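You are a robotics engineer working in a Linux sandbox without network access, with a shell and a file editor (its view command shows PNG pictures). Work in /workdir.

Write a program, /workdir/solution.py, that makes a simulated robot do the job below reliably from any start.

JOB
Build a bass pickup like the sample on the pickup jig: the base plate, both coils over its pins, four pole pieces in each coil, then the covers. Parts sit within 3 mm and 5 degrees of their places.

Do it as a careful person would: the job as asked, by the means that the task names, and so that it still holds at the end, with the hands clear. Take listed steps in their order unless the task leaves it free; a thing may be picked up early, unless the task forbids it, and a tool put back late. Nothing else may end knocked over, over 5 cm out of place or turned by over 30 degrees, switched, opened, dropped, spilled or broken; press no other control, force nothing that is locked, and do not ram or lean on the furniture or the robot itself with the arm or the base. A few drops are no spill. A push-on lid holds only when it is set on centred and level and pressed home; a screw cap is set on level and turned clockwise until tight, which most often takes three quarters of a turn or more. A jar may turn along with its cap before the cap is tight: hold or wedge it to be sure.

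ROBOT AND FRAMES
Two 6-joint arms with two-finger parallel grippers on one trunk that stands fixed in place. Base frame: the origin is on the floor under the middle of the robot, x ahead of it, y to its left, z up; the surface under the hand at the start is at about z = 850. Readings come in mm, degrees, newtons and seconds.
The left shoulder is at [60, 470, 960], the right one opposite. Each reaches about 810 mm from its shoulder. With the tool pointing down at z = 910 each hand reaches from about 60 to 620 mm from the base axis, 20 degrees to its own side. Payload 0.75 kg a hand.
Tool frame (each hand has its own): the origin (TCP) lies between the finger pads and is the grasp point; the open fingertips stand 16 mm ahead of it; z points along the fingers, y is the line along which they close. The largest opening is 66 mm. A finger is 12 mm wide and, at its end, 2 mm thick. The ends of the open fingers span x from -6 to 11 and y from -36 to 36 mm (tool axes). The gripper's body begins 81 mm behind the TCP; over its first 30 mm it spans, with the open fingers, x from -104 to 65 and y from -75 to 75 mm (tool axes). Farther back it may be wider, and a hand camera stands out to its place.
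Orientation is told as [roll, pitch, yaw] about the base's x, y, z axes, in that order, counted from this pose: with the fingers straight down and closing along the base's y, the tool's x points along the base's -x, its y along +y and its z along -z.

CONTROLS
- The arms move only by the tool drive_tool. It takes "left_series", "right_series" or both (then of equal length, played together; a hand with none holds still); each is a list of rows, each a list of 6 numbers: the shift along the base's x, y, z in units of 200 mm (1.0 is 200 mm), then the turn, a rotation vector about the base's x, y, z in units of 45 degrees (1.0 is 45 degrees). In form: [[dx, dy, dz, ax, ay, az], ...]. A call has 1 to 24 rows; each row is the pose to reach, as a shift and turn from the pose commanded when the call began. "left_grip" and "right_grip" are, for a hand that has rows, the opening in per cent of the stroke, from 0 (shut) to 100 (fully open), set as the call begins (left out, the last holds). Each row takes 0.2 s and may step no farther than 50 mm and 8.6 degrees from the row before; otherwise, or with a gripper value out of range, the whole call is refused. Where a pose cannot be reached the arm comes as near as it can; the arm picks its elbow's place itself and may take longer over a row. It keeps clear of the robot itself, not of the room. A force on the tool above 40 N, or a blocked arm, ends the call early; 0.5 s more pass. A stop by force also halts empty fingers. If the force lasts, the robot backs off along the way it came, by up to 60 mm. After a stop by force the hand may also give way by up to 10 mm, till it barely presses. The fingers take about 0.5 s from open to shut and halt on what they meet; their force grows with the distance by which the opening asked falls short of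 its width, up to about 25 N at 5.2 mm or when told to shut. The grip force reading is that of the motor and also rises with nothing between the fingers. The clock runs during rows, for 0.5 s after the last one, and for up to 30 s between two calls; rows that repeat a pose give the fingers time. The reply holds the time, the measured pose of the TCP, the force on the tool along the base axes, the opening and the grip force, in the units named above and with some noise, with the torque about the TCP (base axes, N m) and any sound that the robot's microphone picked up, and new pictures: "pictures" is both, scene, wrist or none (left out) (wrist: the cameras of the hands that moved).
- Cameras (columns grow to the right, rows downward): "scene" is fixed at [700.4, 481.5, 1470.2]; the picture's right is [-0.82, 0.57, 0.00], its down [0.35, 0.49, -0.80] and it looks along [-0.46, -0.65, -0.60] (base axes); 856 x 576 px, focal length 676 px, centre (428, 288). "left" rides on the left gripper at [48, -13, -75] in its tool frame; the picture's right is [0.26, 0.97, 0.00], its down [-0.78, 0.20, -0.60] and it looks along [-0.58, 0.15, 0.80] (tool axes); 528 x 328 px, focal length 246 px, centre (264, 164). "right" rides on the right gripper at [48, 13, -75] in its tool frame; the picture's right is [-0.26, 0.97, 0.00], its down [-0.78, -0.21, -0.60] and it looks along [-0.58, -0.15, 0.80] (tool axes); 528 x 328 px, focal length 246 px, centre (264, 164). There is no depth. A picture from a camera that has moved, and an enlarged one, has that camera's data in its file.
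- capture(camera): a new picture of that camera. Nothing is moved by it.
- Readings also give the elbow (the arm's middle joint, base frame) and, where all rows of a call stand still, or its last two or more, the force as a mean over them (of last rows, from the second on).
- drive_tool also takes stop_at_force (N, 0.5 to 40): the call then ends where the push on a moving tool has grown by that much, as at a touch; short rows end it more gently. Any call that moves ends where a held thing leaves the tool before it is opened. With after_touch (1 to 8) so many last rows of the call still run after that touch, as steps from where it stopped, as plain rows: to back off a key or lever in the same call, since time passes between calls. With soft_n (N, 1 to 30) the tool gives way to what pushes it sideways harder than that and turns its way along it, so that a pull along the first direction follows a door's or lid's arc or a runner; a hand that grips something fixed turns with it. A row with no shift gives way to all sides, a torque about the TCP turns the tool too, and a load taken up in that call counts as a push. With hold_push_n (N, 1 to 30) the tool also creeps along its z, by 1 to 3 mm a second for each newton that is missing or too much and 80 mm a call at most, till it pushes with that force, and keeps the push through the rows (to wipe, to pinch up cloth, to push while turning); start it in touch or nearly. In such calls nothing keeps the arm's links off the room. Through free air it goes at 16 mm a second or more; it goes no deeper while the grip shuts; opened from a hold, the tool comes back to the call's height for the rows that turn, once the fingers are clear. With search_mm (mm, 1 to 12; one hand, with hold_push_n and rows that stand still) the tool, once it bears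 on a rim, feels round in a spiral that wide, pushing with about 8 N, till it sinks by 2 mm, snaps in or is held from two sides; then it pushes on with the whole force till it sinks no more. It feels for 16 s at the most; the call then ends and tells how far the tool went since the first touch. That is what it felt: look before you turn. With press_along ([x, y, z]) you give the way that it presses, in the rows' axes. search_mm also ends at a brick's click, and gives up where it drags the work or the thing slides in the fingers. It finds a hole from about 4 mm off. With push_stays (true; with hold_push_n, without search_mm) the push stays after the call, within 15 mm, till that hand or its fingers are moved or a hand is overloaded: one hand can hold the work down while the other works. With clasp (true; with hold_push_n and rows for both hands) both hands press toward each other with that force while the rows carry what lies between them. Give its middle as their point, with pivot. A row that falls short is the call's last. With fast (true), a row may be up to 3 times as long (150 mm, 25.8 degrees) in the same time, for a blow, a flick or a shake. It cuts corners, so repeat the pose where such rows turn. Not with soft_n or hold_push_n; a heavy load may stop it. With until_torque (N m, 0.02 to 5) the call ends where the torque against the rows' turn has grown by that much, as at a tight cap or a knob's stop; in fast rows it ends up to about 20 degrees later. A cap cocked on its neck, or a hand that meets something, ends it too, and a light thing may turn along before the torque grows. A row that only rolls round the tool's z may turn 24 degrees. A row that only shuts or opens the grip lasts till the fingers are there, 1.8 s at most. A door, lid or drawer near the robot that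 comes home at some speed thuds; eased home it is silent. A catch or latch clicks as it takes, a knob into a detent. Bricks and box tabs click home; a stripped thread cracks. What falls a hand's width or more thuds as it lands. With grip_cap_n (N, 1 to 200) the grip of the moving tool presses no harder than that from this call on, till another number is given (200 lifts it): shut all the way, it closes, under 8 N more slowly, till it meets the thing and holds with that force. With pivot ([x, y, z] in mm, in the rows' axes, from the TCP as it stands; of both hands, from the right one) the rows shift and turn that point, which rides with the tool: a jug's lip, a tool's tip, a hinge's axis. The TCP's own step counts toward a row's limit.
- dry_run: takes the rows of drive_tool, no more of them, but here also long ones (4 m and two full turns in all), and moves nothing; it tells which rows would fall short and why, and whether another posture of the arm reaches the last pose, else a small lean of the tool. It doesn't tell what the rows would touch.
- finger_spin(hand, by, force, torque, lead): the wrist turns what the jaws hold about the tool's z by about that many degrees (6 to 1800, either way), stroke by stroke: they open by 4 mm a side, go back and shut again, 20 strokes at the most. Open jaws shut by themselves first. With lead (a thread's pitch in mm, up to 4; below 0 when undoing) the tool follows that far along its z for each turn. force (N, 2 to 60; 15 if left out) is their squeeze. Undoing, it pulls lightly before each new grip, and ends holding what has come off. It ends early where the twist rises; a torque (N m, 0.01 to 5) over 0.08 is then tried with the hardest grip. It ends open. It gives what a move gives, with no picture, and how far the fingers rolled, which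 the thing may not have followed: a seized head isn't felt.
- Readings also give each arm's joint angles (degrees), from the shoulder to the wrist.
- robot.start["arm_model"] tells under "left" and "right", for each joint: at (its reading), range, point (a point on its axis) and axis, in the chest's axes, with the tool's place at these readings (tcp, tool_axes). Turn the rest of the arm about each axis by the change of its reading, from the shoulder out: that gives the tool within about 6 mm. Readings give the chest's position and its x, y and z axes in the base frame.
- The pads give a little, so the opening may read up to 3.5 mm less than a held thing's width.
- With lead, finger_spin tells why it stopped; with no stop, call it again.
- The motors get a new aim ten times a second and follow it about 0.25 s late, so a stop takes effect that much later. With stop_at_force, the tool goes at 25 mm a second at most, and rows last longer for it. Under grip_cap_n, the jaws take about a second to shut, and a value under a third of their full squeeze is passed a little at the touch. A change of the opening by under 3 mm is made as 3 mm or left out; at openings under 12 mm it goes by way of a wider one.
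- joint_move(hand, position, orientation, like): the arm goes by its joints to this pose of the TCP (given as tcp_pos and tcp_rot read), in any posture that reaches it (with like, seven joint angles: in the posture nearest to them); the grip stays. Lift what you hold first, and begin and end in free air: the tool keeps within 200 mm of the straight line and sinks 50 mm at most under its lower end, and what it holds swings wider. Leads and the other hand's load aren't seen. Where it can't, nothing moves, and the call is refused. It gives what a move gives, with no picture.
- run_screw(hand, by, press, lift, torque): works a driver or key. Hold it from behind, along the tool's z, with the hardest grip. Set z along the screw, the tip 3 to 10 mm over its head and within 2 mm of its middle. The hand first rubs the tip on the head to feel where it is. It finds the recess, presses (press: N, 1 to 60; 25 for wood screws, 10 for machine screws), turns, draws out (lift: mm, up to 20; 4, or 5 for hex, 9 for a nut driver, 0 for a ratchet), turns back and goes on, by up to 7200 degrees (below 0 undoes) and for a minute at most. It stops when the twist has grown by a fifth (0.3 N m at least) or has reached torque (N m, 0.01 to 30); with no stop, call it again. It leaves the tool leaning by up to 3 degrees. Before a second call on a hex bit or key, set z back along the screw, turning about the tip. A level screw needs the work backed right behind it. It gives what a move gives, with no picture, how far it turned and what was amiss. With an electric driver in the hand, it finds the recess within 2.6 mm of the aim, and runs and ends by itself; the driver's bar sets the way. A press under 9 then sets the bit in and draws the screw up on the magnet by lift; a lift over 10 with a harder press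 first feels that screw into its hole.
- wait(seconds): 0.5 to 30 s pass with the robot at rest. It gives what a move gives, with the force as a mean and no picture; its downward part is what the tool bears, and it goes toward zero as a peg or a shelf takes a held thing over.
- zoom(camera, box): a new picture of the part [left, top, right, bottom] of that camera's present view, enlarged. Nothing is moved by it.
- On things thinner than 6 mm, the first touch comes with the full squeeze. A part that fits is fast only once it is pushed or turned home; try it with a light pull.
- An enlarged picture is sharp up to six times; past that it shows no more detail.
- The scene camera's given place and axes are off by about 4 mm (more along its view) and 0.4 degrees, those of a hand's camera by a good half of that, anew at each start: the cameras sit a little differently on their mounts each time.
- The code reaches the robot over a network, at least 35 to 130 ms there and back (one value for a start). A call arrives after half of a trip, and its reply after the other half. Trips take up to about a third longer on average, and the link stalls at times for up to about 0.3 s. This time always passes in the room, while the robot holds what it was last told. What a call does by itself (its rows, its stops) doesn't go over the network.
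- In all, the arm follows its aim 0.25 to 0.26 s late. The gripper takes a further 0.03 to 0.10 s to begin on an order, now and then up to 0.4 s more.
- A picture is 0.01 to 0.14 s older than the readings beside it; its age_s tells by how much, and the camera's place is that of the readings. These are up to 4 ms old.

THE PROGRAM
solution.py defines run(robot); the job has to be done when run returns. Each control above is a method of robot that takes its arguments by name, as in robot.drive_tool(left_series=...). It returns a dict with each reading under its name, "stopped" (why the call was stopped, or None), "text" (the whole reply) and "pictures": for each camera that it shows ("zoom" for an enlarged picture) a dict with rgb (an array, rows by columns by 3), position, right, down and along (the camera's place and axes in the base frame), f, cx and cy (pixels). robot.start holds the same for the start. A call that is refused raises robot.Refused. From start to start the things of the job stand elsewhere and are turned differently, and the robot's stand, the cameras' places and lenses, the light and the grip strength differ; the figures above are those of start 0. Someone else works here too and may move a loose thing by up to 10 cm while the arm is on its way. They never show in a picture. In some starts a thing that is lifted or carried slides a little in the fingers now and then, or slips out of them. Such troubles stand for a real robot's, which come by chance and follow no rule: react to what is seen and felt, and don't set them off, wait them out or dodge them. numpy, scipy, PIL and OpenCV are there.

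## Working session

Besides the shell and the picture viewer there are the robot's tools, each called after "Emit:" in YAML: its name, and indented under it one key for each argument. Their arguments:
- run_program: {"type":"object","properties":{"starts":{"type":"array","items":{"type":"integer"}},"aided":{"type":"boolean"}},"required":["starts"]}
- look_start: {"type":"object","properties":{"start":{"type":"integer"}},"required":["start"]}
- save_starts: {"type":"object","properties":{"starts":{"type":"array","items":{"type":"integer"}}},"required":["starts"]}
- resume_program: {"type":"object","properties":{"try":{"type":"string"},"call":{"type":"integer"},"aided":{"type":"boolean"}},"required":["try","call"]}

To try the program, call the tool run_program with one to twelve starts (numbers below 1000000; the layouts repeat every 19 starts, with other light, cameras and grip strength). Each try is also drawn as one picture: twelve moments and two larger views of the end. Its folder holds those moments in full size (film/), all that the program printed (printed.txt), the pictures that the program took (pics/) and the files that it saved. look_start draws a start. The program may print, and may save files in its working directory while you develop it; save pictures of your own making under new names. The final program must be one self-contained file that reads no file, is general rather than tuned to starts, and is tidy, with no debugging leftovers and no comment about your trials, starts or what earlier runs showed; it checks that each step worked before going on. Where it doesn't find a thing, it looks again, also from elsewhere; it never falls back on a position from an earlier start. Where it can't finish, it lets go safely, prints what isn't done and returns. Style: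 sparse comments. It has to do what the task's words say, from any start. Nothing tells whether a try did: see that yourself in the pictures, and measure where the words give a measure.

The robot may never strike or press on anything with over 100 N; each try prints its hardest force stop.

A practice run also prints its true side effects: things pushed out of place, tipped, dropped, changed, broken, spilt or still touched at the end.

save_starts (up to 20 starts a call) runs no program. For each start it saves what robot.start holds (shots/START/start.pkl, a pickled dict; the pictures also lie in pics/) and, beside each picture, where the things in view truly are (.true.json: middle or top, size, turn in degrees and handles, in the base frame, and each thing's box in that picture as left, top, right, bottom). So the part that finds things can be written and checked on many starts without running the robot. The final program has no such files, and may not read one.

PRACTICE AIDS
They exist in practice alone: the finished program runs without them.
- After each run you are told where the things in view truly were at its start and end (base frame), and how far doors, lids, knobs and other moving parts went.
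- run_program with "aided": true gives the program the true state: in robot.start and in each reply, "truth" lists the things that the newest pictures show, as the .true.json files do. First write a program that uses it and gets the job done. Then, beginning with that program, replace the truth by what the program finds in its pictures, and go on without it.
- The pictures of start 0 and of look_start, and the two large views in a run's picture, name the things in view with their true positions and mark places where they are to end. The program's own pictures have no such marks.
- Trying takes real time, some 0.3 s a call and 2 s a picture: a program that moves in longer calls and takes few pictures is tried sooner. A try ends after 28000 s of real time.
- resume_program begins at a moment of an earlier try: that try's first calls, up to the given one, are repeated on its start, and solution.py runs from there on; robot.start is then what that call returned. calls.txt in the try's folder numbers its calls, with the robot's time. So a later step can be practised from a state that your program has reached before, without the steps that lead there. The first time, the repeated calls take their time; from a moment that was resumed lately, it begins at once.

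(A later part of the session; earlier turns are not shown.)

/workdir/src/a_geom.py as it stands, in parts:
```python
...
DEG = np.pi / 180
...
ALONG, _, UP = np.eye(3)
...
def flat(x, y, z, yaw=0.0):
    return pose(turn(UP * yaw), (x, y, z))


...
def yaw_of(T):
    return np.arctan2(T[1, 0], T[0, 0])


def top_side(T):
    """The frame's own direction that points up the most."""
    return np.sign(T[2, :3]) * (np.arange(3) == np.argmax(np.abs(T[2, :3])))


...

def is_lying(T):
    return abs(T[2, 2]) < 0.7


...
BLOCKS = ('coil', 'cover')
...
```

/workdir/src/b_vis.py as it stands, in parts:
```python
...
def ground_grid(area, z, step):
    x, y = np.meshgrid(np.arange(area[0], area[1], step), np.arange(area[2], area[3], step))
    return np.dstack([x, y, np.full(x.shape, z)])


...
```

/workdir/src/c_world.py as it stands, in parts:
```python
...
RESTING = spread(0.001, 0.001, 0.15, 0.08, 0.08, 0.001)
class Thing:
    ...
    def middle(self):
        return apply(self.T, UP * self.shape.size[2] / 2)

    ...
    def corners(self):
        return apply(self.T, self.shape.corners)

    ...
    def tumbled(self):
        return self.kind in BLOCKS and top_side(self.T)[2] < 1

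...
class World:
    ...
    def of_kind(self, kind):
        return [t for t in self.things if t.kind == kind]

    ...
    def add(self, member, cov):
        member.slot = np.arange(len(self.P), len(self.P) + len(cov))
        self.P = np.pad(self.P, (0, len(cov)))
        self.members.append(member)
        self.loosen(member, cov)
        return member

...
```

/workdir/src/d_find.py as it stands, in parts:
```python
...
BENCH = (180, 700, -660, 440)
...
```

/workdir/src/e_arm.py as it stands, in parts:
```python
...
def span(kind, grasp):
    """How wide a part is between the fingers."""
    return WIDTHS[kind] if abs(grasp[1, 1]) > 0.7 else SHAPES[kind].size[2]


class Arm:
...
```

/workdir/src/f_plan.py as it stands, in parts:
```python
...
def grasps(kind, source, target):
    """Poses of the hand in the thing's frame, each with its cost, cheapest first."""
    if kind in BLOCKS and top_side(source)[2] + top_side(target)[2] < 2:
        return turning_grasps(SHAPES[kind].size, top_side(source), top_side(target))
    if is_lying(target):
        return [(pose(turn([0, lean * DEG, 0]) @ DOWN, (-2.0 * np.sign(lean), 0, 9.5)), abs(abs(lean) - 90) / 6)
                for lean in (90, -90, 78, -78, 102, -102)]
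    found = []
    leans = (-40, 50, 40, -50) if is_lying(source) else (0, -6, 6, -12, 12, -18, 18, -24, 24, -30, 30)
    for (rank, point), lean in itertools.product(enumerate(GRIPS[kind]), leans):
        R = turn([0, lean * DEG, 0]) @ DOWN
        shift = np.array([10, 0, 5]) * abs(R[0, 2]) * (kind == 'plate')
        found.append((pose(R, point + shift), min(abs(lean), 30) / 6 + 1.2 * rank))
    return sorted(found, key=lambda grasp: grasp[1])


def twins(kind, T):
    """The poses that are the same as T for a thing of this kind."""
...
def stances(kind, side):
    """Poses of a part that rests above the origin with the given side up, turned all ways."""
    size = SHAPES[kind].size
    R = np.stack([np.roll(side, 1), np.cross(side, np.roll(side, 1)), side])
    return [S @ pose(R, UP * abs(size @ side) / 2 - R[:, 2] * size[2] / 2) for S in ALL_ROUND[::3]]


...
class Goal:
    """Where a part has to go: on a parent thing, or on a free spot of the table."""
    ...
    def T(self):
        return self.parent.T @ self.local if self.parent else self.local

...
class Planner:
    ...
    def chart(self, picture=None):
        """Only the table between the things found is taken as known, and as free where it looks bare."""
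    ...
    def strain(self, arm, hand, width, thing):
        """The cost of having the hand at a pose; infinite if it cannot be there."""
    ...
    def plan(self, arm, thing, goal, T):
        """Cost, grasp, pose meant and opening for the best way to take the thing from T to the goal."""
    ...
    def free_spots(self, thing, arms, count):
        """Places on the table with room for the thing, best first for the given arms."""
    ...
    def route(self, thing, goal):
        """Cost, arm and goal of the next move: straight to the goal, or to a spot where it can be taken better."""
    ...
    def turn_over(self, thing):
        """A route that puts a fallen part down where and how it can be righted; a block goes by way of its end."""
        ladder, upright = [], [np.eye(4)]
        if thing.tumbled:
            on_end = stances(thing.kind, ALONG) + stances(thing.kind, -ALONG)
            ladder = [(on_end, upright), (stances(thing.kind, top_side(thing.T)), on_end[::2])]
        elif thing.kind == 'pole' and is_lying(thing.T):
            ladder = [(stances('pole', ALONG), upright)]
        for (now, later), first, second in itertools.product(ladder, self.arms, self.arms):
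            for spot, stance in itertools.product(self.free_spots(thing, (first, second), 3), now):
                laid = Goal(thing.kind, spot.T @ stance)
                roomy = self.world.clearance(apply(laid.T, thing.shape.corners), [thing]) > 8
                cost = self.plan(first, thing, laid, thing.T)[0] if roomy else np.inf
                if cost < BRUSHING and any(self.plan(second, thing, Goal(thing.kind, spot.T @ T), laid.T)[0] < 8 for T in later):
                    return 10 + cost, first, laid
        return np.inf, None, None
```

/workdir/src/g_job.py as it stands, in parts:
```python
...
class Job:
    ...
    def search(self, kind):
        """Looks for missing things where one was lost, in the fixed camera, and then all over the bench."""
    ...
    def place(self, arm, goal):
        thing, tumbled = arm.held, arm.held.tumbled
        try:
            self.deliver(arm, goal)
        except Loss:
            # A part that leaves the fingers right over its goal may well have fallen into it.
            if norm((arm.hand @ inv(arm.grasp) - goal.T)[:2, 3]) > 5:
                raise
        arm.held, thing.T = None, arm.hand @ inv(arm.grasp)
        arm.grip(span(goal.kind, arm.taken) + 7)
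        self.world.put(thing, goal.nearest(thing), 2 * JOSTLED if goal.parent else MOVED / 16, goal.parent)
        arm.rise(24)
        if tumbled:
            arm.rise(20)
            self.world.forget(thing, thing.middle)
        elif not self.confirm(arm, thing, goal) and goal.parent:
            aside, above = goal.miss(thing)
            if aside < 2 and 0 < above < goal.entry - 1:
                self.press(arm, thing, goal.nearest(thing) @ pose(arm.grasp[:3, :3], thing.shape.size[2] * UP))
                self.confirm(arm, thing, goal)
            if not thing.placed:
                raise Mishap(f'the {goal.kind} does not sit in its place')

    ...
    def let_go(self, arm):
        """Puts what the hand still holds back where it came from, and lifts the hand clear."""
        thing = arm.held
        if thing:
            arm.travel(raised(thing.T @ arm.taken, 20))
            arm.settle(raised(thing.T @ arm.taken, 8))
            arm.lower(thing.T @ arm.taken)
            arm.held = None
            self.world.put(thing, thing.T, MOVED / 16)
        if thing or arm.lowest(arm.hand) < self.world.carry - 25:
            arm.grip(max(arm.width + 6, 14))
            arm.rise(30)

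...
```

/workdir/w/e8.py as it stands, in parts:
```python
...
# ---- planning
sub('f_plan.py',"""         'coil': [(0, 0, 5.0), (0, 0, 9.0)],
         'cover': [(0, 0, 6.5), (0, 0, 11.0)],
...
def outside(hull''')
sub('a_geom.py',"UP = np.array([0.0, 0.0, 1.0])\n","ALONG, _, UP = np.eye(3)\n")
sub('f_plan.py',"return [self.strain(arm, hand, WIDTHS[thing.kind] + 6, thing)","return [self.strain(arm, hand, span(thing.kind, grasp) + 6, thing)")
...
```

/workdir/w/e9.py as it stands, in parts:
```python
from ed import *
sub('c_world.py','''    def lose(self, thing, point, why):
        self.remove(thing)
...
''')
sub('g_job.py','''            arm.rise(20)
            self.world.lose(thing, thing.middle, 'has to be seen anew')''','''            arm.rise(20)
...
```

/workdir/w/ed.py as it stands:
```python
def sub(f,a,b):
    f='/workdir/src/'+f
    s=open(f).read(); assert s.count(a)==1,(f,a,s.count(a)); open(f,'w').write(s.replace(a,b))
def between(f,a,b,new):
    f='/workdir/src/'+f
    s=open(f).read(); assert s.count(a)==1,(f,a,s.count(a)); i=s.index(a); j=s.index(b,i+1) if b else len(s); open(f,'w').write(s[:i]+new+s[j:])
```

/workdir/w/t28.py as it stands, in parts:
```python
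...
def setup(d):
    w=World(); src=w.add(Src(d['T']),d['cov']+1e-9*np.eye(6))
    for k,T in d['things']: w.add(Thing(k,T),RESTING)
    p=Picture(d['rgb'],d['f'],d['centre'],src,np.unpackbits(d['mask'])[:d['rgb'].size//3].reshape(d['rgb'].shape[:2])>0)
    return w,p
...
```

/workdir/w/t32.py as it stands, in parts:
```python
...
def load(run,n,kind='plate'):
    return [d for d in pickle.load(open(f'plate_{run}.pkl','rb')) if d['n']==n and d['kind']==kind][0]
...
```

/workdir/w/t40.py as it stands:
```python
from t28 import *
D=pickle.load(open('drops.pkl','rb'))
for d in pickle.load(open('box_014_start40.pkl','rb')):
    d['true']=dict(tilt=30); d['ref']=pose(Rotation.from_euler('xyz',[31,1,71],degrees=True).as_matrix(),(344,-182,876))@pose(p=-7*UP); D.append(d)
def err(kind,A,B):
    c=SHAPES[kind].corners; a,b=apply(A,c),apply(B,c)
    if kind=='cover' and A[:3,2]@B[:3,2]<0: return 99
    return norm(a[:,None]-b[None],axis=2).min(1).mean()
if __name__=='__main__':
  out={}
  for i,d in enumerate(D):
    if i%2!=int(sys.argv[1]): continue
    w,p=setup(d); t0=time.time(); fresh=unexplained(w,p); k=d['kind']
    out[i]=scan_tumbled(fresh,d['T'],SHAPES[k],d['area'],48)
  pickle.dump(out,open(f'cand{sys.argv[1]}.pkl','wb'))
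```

```bash
cd /workdir/w; export OMP_NUM_THREADS=1 OPENBLAS_NUM_THREADS=1; grep known ../runs/015_start2/trace.txt | head -3; cat > t44.py <<'E'
from t40 import *
import pickle,re
class R: pass
def world_of(d):
    run=d.get('run','014_start40')
    L=pickle.load(open(f'/workdir/runs/{run}/log.pkl','rb'))
    w,p=setup(d); r=R(); r.start=dict(L[0][2]); r.start['pictures']=r.start['cams']
    arms=[Arm(r,w,s) for s in ('right','left')]; pl=Planner(w,arms)
    for l in open(f'/workdir/runs/{run}/trace.txt'):
        m=re.search(r'known (\w+) \[(.*)\] yaw (\S+)',l)
        if m: pl.outlines=np.vstack([pl.outlines,Thing(m[1],flat(*map(float,m[2].split()),float(m[3])*DEG)).corners[:,:2]])
    pl.chart(); pl.roughness=np.zeros(ground_grid(BENCH,0,2).shape[:2])
    return w,pl,arms
if __name__=='__main__':
 for i in map(int,sys.argv[1:]):
    d=D[i]; w,pl,arms=world_of(d)
    k=d['kind']; t=w.add(Thing(k,d['ref']),RESTING); goal=Goal(k,flat(30,-17,3),w.of_kind('plate')[0]); s='%d %s %s:'%(i,k,t.middle.round())
    for step in range(5):
        t0=time.time(); c,arm,stop=pl.route(t,goal)
        if arm is None: s+=' INF %.0fs'%(time.time()-t0); break
        _,g,src,op=pl.plan(arm,t,stop,t.T); h=src@g
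        s+='  [%s %.1f %s l%.0f r%.0f -> %s %.0fs]'%(top_side(t.T).astype(int),c,arm.side[0],np.arccos(-h[2,2])/DEG,np.arcsin(h[2,1])/DEG,'goal' if stop is goal else stop.T[:2,3].round(),time.time()-t0)
        if stop is goal: break
        t.T=stop.T
    print(s,flush=True)
E
(timeout 560 python3 t44.py $(seq 0 6 78) > o1.txt &  timeout 560 python3 t44.py $(seq 3 6 78) > o2.txt; wait); cat o1.txt o2.txt
```

```text
[35 41s] known jig [336.  -99.8 850. ] yaw 90.0 tilt 0.0
[35 41s] known sample [461.8 -99.4 850. ] yaw 89.9 tilt 0.0
[35 41s] known holder [443.9 102.1 850. ] yaw 81.3 tilt 0.0
0 coil [ 359. -324.  872.]:  [[0 0 1] 0.3 r l4 r-1 -> goal 0s]
6 coil [ 413. -348.  873.]:  [[0 0 1] 0.3 r l1 r-1 -> goal 0s]
12 coil [ 457. -242.  861.]:  [[ 0 -1  0] 12.8 r l32 r-0 -> [ 371. -396.] 2s]  [[1 0 0] 4.1 r l38 r0 -> [ 364. -396.] 1s]  [[0 0 1] 0.2 r l0 r0 -> goal 0s]
18 cover [ 440. -270.  866.]:  [[ 0 -1  0] 12.5 r l46 r1 -> [ 388. -428.] 1s]  [[1 0 0] 4.1 r l58 r-0 -> [ 388. -436.] 1s]  [[0 0 1] 0.2 r l0 r0 -> goal 0s]
24 coil [356.  29. 858.]:  [[ 0  0 -1] 13.6 r l31 r-0 -> [ 343. -287.] 1s]  [[1 0 0] 4.0 r l58 r-0 -> [ 324. -340.] 1s]  [[0 0 1] 0.2 r l0 r0 -> goal 0s]
30 cover [ 321. -249.  867.]:  [[ 0  0 -1] 11.0 r l35 r-11 -> [ 332. -300.] 1s]  [[1 0 0] 3.6 r l45 r0 -> [ 324. -300.] 1s]  [[0 0 1] 0.2 r l0 r0 -> goal 0s]
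36 cover [364. -49. 870.]:  [[ 0  0 -1] 11.0 r l49 r-4 -> [ 380. -380.] 1s]  [[1 0 0] 3.6 r l45 r0 -> [ 372. -380.] 1s]  [[0 0 1] 0.2 r l0 r0 -> goal 0s]
42 coil [ 242. -183.  858.]:  [[ 0  0 -1] 10.3 r l43 r-0 -> [ 417. -367.] 4s]  [[1 0 0] 3.8 r l52 r0 -> [ 412. -372.] 1s]  [[0 0 1] 0.2 r l0 r0 -> goal 0s]
48 cover [ 409. -196.  858.]:  [[ 0  0 -1] 11.9 r l1 r0 -> [ 372. -380.] 11s]  [[ 0  0 -1] 10.9 r l32 r0 -> [ 378. -386.] 2s]  [[1 0 0] 3.8 r l52 r0 -> [ 372. -380.] 1s]  [[0 0 1] 0.2 r l0 r0 -> goal 0s]
54 coil [ 322. -384.  857.]:  [[0 0 1] 2.7 r l1 r1 -> goal 0s]
60 coil [ 475. -276.  874.]:  [[0 0 1] 0.2 r l1 r-1 -> goal 0s]
66 coil [ 506. -319.  874.]:  [[0 0 1] 0.2 r l1 r-1 -> goal 0s]
72 coil [464. -96. 857.]: INF 16s
78 coil [ 344. -182.  876.]:  [[0 0 1] 1.7 r l31 r31 -> goal 0s]
3 cover [ 398. -219.  858.]:  [[0 0 1] 4.1 r l1 r-1 -> goal 0s]
9 coil [ 503. -268.  857.]: INF 2s
15 coil [ 454. -178.  859.]:  [[0 1 0] 10.7 r l45 r-0 -> [ 365. -452.] 1s]  [[-1  0  0] 3.5 r l45 r0 -> [ 372. -452.] 1s]  [[0 0 1] 0.2 r l0 r0 -> goal 0s]
21 coil [ 280. -259.  857.]:  [[ 0  0 -1] 11.3 r l1 r0 -> [ 372. -268.] 4s]  [[ 0  0 -1] 14.6 r l38 r-0 -> [ 331. -252.] 3s]  [[1 0 0] 3.5 r l45 r0 -> [ 324. -252.] 1s]  [[0 0 1] 0.2 r l0 r0 -> goal 0s]
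27 cover [364.  -3. 871.]: INF 1s
33 coil [ 327. -263.  873.]:  [[0 0 1] 1.0 r l3 r-0 -> goal 0s]
39 cover [ 528. -362.  857.]: INF 6s
45 cover [374.  13. 860.]:  [[0 0 1] 1.5 r l7 r-1 -> goal 0s]
51 coil [ 332. -456.  873.]:  [[0 0 1] 0.3 r l1 r-1 -> goal 0s]
57 cover [ 413. -288.  863.]:  [[ 0  0 -1] 12.0 r l24 r24 -> [ 364. -380.] 10s]  [[ 0  0 -1] 10.7 r l0 r0 -> [ 364. -380.] 8s]  [[ 0  0 -1] 10.7 r l0 r0 -> [ 364. -380.] 8s]  [[ 0  0 -1] 10.7 r l0 r0 -> [ 364. -380.] 6s]  [[ 0  0 -1] 10.7 r l0 r0 -> [ 364. -380.] 7s]
63 coil [385. -66. 873.]:  [[0 0 1] 0.4 r l5 r4 -> goal 0s]
69 cover [377. -23. 865.]:  [[ 0  0 -1] 13.7 r l49 r33 -> [ 348. -324.] 2s]  [[1 0 0] 3.5 r l45 r0 -> [ 340. -324.] 1s]  [[0 0 1] 0.2 r lnan r0 -> goal 0s]
75 coil [470.  12. 863.]:  [[ 0  0 -1] 14.0 l l26 r10 -> [ 359. -207.] 2s]  [[1 0 0] 6.3 r l45 r0 -> [ 380. -220.] 1s]  [[0 0 1] 3.0 r l12 r0 -> goal 0s]/workdir/w/t44.py:22: RuntimeWarning: invalid value encountered in arccos
  s+='  [%s %.1f %s l%.0f r%.0f -> %s %.0fs]'%(top_side(t.T).astype(int),c,arm.side[0],np.arccos(-h[2,2])/DEG,np.arcsin(h[2,1])/DEG,'goal' if stop is goal else stop.T[:2,3].round(),time.time()-t0)
```

```bash
cd /workdir/w; export OMP_NUM_THREADS=1 OPENBLAS_NUM_THREADS=1; cat > t45.py <<'E'
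from t44 import *
for i in map(int,sys.argv[1:]):
    d=D[i]; w,pl,arms=world_of(d)
    k=d['kind']; t=w.add(Thing(k,d['ref']),RESTING)
    print(i,k,t.middle.round(),top_side(t.T),t.T[2,:3].round(2),'yaw',round(yaw_of(t.T)/DEG),[(x.kind,x.middle.round()[:2].astype(int).tolist(),round(yaw_of(x.T)/DEG)) for x in w.things if x.kind not in('pole',)])
    for arm in arms:
        for then in (ALONG,top_side(t.T)):
            gs=grasps(k,t.T,stances(k,then)[0])
            print(' ',arm.side,then,[float(round(min(pl.strain(arm,s@g,span(k,g)+6,t) for s in twins(k,t.T)),1)) for g,c in gs][:24])
    for a in itertools.product(arms,repeat=2): print('  spots',a[0].side,a[1].side,[(s.T[:2,3].round().tolist(),float(round(pl.plan(a[0],t,s,t.T)[0],1))) for s in pl.free_spots(t,a,4)])
E
python3 t45.py 27 72 9 39
```

```text
27 cover [364.  -3. 871.] [-0. -0.  1.] [-0.15 -0.63  0.76] yaw 5 [('jig', [334, -99], 90), ('sample', [459, -100], 90), ('holder', [441, 102], 81), ('rest', [309, 116], 90), ('cover', [252, -290], 82), ('plate', [334, -100], -90), ('cover', [364, -3], 5)]
  right [1. 0. 0.] [inf, 2.9, 4.0, inf, inf, inf, inf, inf, inf, inf]
  right [-0. -0.  1.] [inf, inf, inf, inf, inf, inf, inf, inf, inf, inf, inf, inf, inf, inf, inf, inf, inf, inf, inf, inf, inf, inf, inf, inf]
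  left [1. 0. 0.] [inf, 2.2, 2.0, 2.2, inf, inf, 2.0, inf, inf, inf]
  left [-0. -0.  1.] [1.9, 1.9, 2.2, 1.9, 1.9, 2.2, 1.9, 1.9, 2.1, 2.0, 2.1, 1.9, 2.2, 1.9, 2.2, 1.9, inf, inf, 2.0, 2.1, 1.9, 2.1, 1.9, 1.9]
  spots right right [([348.0, -292.0], inf), ([396.0, -276.0], inf), ([324.0, -340.0], inf), ([444.0, -252.0], inf)]
  spots right left [([324.0, -268.0], inf), ([372.0, -284.0], inf), ([412.0, -252.0], inf), ([332.0, -324.0], inf)]
  spots left right [([324.0, -268.0], inf), ([372.0, -284.0], inf), ([412.0, -252.0], inf), ([332.0, -324.0], inf)]
  spots left left [([324.0, -260.0], inf), ([372.0, -276.0], inf), ([412.0, -244.0], inf), ([332.0, -316.0], inf)]
72 coil [464. -96. 857.] [-0. -0. -1.] [-0.01 -0.02 -1.  ] yaw 93 [('jig', [387, -47], 90), ('sample', [512, -46], -90), ('holder', [477, 169], 90), ('rest', [349, 164], 88), ('cover', [498, -345], 178), ('cover', [456, -191], 84), ('coil', [340, -234], 70), ('plate', [387, -46], 90), ('coil', [464, -96], 93)]
  right [1. 0. 0.] [inf, inf, inf, inf, inf, inf, inf, inf, inf, inf]
  right [-0. -0. -1.] [inf, inf, inf, inf, inf, inf, inf, inf, inf, inf, inf, inf, inf, inf, inf, inf, inf, inf, inf, inf, inf, inf, inf, inf]
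  left [1. 0. 0.] [inf, inf, inf, inf, inf, inf, inf, inf, inf, inf]
  left [-0. -0. -1.] [inf, inf, inf, inf, inf, inf, inf, inf, inf, inf, inf, inf, inf, inf, inf, inf, inf, inf, inf, inf, inf, inf, inf, inf]
  spots right right [([524.0, -220.0], inf), ([508.0, -268.0], inf), ([396.0, -252.0], inf), ([436.0, -284.0], inf)]
  spots right left [([396.0, -196.0], inf), ([524.0, -204.0], inf), ([396.0, -252.0], inf), ([516.0, -260.0], inf)]
  spots left right [([396.0, -196.0], inf), ([524.0, -204.0], inf), ([396.0, -252.0], inf), ([516.0, -260.0], inf)]
  spots left left [([404.0, 284.0], inf), ([396.0, -196.0], inf), ([396.0, -252.0], inf), ([516.0, -196.0], inf)]
9 coil [ 503. -268.  857.] [0. 0. 1.] [0.01 0.   1.  ] yaw 128 [('jig', [335, -100], 90), ('sample', [459, -100], -90), ('holder', [425, 115], 90), ('rest', [317, 100], 90), ('cover', [401, -366], 79), ('cover', [524, -251], 100), ('plate', [335, -100], -90), ('coil', [503, -268], 128)]
  right [1. 0. 0.] [inf, 51.9, inf, 3.1, inf, inf, 51.1, 50.3, inf, inf]
  right [0. 0. 1.] [inf, inf, inf, inf, inf, inf, inf, inf, inf, inf, inf, inf, inf, inf, 51.9, inf, inf, inf, inf, inf, inf, 51.7, inf, inf]
  left [1. 0. 0.] [inf, inf, inf, inf, inf, inf, inf, inf, inf, inf]
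  left [0. 0. 1.] [inf, inf, inf, inf, inf, inf, inf, inf, inf, inf, inf, inf, inf, inf, inf, inf, inf, inf, inf, inf, inf, inf, inf, inf]
  spots right right [([348.0, -276.0], inf), ([428.0, -260.0], inf), ([300.0, -252.0], inf), ([468.0, -292.0], inf)]
  spots right left [([316.0, -260.0], inf), ([372.0, -260.0], inf), ([428.0, -260.0], inf), ([356.0, -308.0], inf)]
  spots left right [([316.0, -260.0], inf), ([372.0, -260.0], inf), ([428.0, -260.0], inf), ([356.0, -308.0], inf)]
  spots left left [([300.0, -252.0], inf), ([348.0, -268.0], inf), ([404.0, -252.0], inf), ([460.0, -244.0], inf)]
39 cover [ 528. -362.  857.] [ 0.  0. -1.] [ 0.01  0.01 -1.  ] yaw -163 [('jig', [384, -202], 90), ('sample', [509, -202], -90), ('holder', [491, 28], 85), ('rest', [361, -11], 88), ('plate', [384, -203], 90), ('cover', [528, -362], -163)]
  right [1. 0. 0.] [inf, inf, inf, inf, inf, inf, inf, inf, inf, inf]
  right [ 0.  0. -1.] [inf, inf, inf, inf, inf, inf, inf, inf, inf, inf, inf, inf, inf, inf, inf, inf, inf, inf, inf, inf, inf, inf, inf, inf]
  left [1. 0. 0.] [inf, inf, inf, inf, inf, inf, inf, inf, inf, inf]
  left [ 0.  0. -1.] [inf, inf, inf, inf, inf, inf, inf, inf, inf, inf, inf, inf, inf, inf, inf, inf, inf, inf, inf, inf, inf, inf, inf, inf]
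  spots right right [([372.0, -380.0], inf), ([420.0, -364.0], inf)]
  spots right left [([364.0, -372.0], inf), ([412.0, -356.0], inf)]
  spots left right [([364.0, -372.0], inf), ([412.0, -356.0], inf)]
  spots left left [([348.0, -364.0], inf), ([404.0, -364.0], inf), ([452.0, -340.0], inf), ([380.0, -412.0], inf)]
```

```bash
cd /workdir/w; export OMP_NUM_THREADS=1 OPENBLAS_NUM_THREADS=1; python3 - <<'E'
from ed import *
between('f_plan.py',"""        ladder, upright = [], [np.eye(4)]
""","""        for (now, later), first, second in""","""        ladder, upright = [], [np.eye(4)]
        on_end, side = stances(thing.kind, ALONG) + stances(thing.kind, -ALONG), top_side(thing.T)
        if thing.kind in BLOCKS and side[0]:
            ladder = [(stances(thing.kind, UP), upright), (on_end, upright)]
        elif thing.kind in BLOCKS:
            ladder = [(on_end, stances(thing.kind, UP)[:4]), (stances(thing.kind, side), on_end[::2])]
        elif thing.kind == 'pole' and is_lying(thing.T):
            ladder = [(stances('pole', ALONG), upright)]
""")
sub('g_job.py',"""        thing, tumbled = arm.held, arm.held.tumbled
""","""        thing = arm.held
        tumbled = thing.tumbled or Thing(thing.kind, goal.T).tumbled
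""")
E
grep -n "def between" -A8 ed.py; sed -n '/def turn_over/,$p' ../src/f_plan.py; ./build.sh; sed -i 's/t=w.add(Thing(k,d\[.ref.\]),RESTING); goal/t=w.add(Thing(k,d["ref"]),RESTING); pl.chart(); goal/' t44.py;  (timeout 560 python3 t44.py 9 12 18 27 39 48 > o1.txt &  timeout 560 python3 t44.py 57 21 75 15 69 > o2.txt; wait); cat o1.txt o2.txt
```

```text
4:def between(f,a,b,new):
5-    f='/workdir/src/'+f
6-    s=open(f).read(); assert s.count(a)==1,(f,a,s.count(a)); i=s.index(a); j=s.index(b,i+1) if b else len(s); open(f,'w').write(s[:i]+new+s[j:])
    def turn_over(self, thing):
        """A route that puts a fallen part down where and how it can be righted; a block goes by way of its end."""
        ladder, upright = [], [np.eye(4)]
        on_end, side = stances(thing.kind, ALONG) + stances(thing.kind, -ALONG), top_side(thing.T)
        if thing.kind in BLOCKS and side[0]:
            ladder = [(stances(thing.kind, UP), upright), (on_end, upright)]
        elif thing.kind in BLOCKS:
            ladder = [(on_end, stances(thing.kind, UP)[:4]), (stances(thing.kind, side), on_end[::2])]
        elif thing.kind == 'pole' and is_lying(thing.T):
            ladder = [(stances('pole', ALONG), upright)]
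        for (now, later), first, second in itertools.product(ladder, self.arms, self.arms):
            for spot, stance in itertools.product(self.free_spots(thing, (first, second), 3), now):
                laid = Goal(thing.kind, spot.T @ stance)
                roomy = self.world.clearance(apply(laid.T, thing.shape.corners), [thing]) > 8
                cost = self.plan(first, thing, laid, thing.T)[0] if roomy else np.inf
                if cost < BRUSHING and any(self.plan(second, thing, Goal(thing.kind, spot.T @ T), laid.T)[0] < 8 for T in later):
                    return 10 + cost, first, laid
        return np.inf, None, None
1915 ../solution.py
9 coil [ 503. -268.  857.]:  [[0 0 1] 14.9 r l38 r-0 -> [ 355. -276.] 2s]  [[1 0 0] 3.5 r l45 r0 -> [ 348. -276.] 1s]  [[0 0 1] 0.2 r l0 r0 -> goal 0s]
12 coil [ 457. -242.  861.]:  [[ 0 -1  0] 12.9 r l38 r-0 -> [ 529. -401.] 2s]  [[1 0 0] 3.6 r l45 r0 -> [ 364. -396.] 1s]  [[0 0 1] 0.2 r l0 r0 -> goal 0s]
18 cover [ 440. -270.  866.]:  [[ 0 -1  0] 12.6 r l39 r-1 -> [ 396. -436.] 1s]  [[1 0 0] 4.0 r l38 r0 -> [ 436. -404.] 1s]  [[0 0 1] 0.2 r l0 r0 -> goal 0s]
27 cover [364.  -3. 871.]:  [[0 0 1] 13.0 r l50 r-39 -> [ 356. -292.] 2s]  [[1 0 0] 3.7 r l45 r0 -> [ 348. -292.] 1s]  [[0 0 1] 0.2 r l0 r0 -> goal 0s]
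39 cover [ 528. -362.  857.]:  [[ 0  0 -1] 10.6 r l32 r0 -> [ 374. -374.] 1s]  [[1 0 0] 10.8 r l32 r0 -> [ 380. -380.] 1s]  [[0 0 1] 0.2 r l0 r0 -> goal 0s]
48 cover [ 409. -196.  858.]:  [[ 0  0 -1] 11.9 r l1 r0 -> [ 372. -380.] 9s]  [[ 0  0 -1] 10.3 r l45 r-0 -> [ 378. -374.] 2s]  [[1 0 0] 4.0 r l58 r-0 -> [ 324. -364.] 1s]  [[0 0 1] 0.2 r l0 r0 -> goal 0s]
57 cover [ 413. -288.  863.]:  [[ 0  0 -1] 12.0 r l24 r24 -> [ 364. -380.] 11s]  [[ 0  0 -1] 14.2 r l45 r-0 -> [ 418. -358.] 3s]  [[1 0 0] 4.0 r l58 r-0 -> [ 316. -356.] 1s]  [[0 0 1] 0.2 r l0 r0 -> goal 0s]
21 coil [ 280. -259.  857.]:  [[ 0  0 -1] 11.3 r l1 r0 -> [ 372. -268.] 4s]  [[ 0  0 -1] 14.6 r l38 r-0 -> [ 331. -252.] 4s]  [[1 0 0] 3.5 r l45 r0 -> [ 324. -252.] 1s]  [[0 0 1] 0.2 r l0 r0 -> goal 0s]
75 coil [470.  12. 863.]:  [[ 0  0 -1] 14.0 l l26 r10 -> [ 359. -207.] 3s]  [[1 0 0] 6.3 r l45 r0 -> [ 380. -220.] 1s]  [[0 0 1] 3.0 r l12 r0 -> goal 0s]
15 coil [ 454. -178.  859.]:  [[0 1 0] 10.5 r l38 r-0 -> [ 372. -445.] 1s]  [[-1  0  0] 4.1 r l32 r0 -> [ 356. -404.] 1s]  [[0 0 1] 0.2 r l0 r0 -> goal 0s]
69 cover [377. -23. 865.]:  [[ 0  0 -1] 13.8 r l49 r33 -> [ 390. -334.] 2s]  [[1 0 0] 4.0 r l58 r-0 -> [ 340. -324.] 1s]  [[0 0 1] 0.2 r lnan r0 -> goal 0s]/workdir/w/t44.py:22: RuntimeWarning: invalid value encountered in arccos
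  s+='  [%s %.1f %s l%.0f r%.0f -> %s %.0fs]'%(top_side(t.T).astype(int),c,arm.side[0],np.arccos(-h[2,2])/DEG,np.arcsin(h[2,1])/DEG,'goal' if stop is goal else stop.T[:2,3].round(),time.time()-t0)
```

```bash
cd /workdir/w; python3 - <<'E'
from ed import *
sub('a_geom.py',"""def is_lying(T):""","""def is_tumbled(kind, T):
    return kind in BLOCKS and top_side(T)[2] < 1


def is_lying(T):""")
sub('c_world.py',"""        return self.kind in BLOCKS and top_side(self.T)[2] < 1""","""        return is_tumbled(self.kind, self.T)""")
sub('g_job.py',"""        tumbled = thing.tumbled or Thing(thing.kind, goal.T).tumbled
""","""        tumbled = thing.tumbled or is_tumbled(goal.kind, goal.T)
""")
sub('f_plan.py',"""    if kind in BLOCKS and top_side(source)[2] + top_side(target)[2] < 2:""","""    if is_tumbled(kind, source) or is_tumbled(kind, target):""")
E
./build.sh; cat exp_drop.py exp_inject.py >> ../solution.py; cat smoke.py | head -40; cat sum.sh
```

```text
1919 ../solution.py
from replay import *
os.makedirs('/tmp/smoke',exist_ok=True); os.chdir('/tmp/smoke')
G={'__name__':'prog'}; exec(compile(open('/workdir/solution.py').read(),'prog','exec'),G); G['_S']['draw']=False
rb=Replay(sys.argv[1])
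try: G['run'](rb)
except End: print('ended at',rb.i)
for l in G['_S']['lines']:
    if any(k in l for k in sys.argv[2].split('|')): print(l[:170])
#!/bin/sh
# usage: sum.sh RUN
cd /workdir
for d in runs/$1_start*; do echo "== $d $(grep -E 'cpu' $d/trace.txt)"; grep -E 'MISHAP|BLOCKED|PRESS|NOT |REFUSED|STOPPED|SOUND|SEARCH|Traceback' $d/trace.txt | awk '/BLOCKED/ {split($0,a,"BLOCKED"); gsub(/[][]/," ",a[2]); split(a[2],b," "); if (b[2]<2.6) next} {print}' | sed 's/   */ /g; s/ [0-9]*s\]/]/' | cut -c1-70 | tr '\n' ' '; echo; done
```

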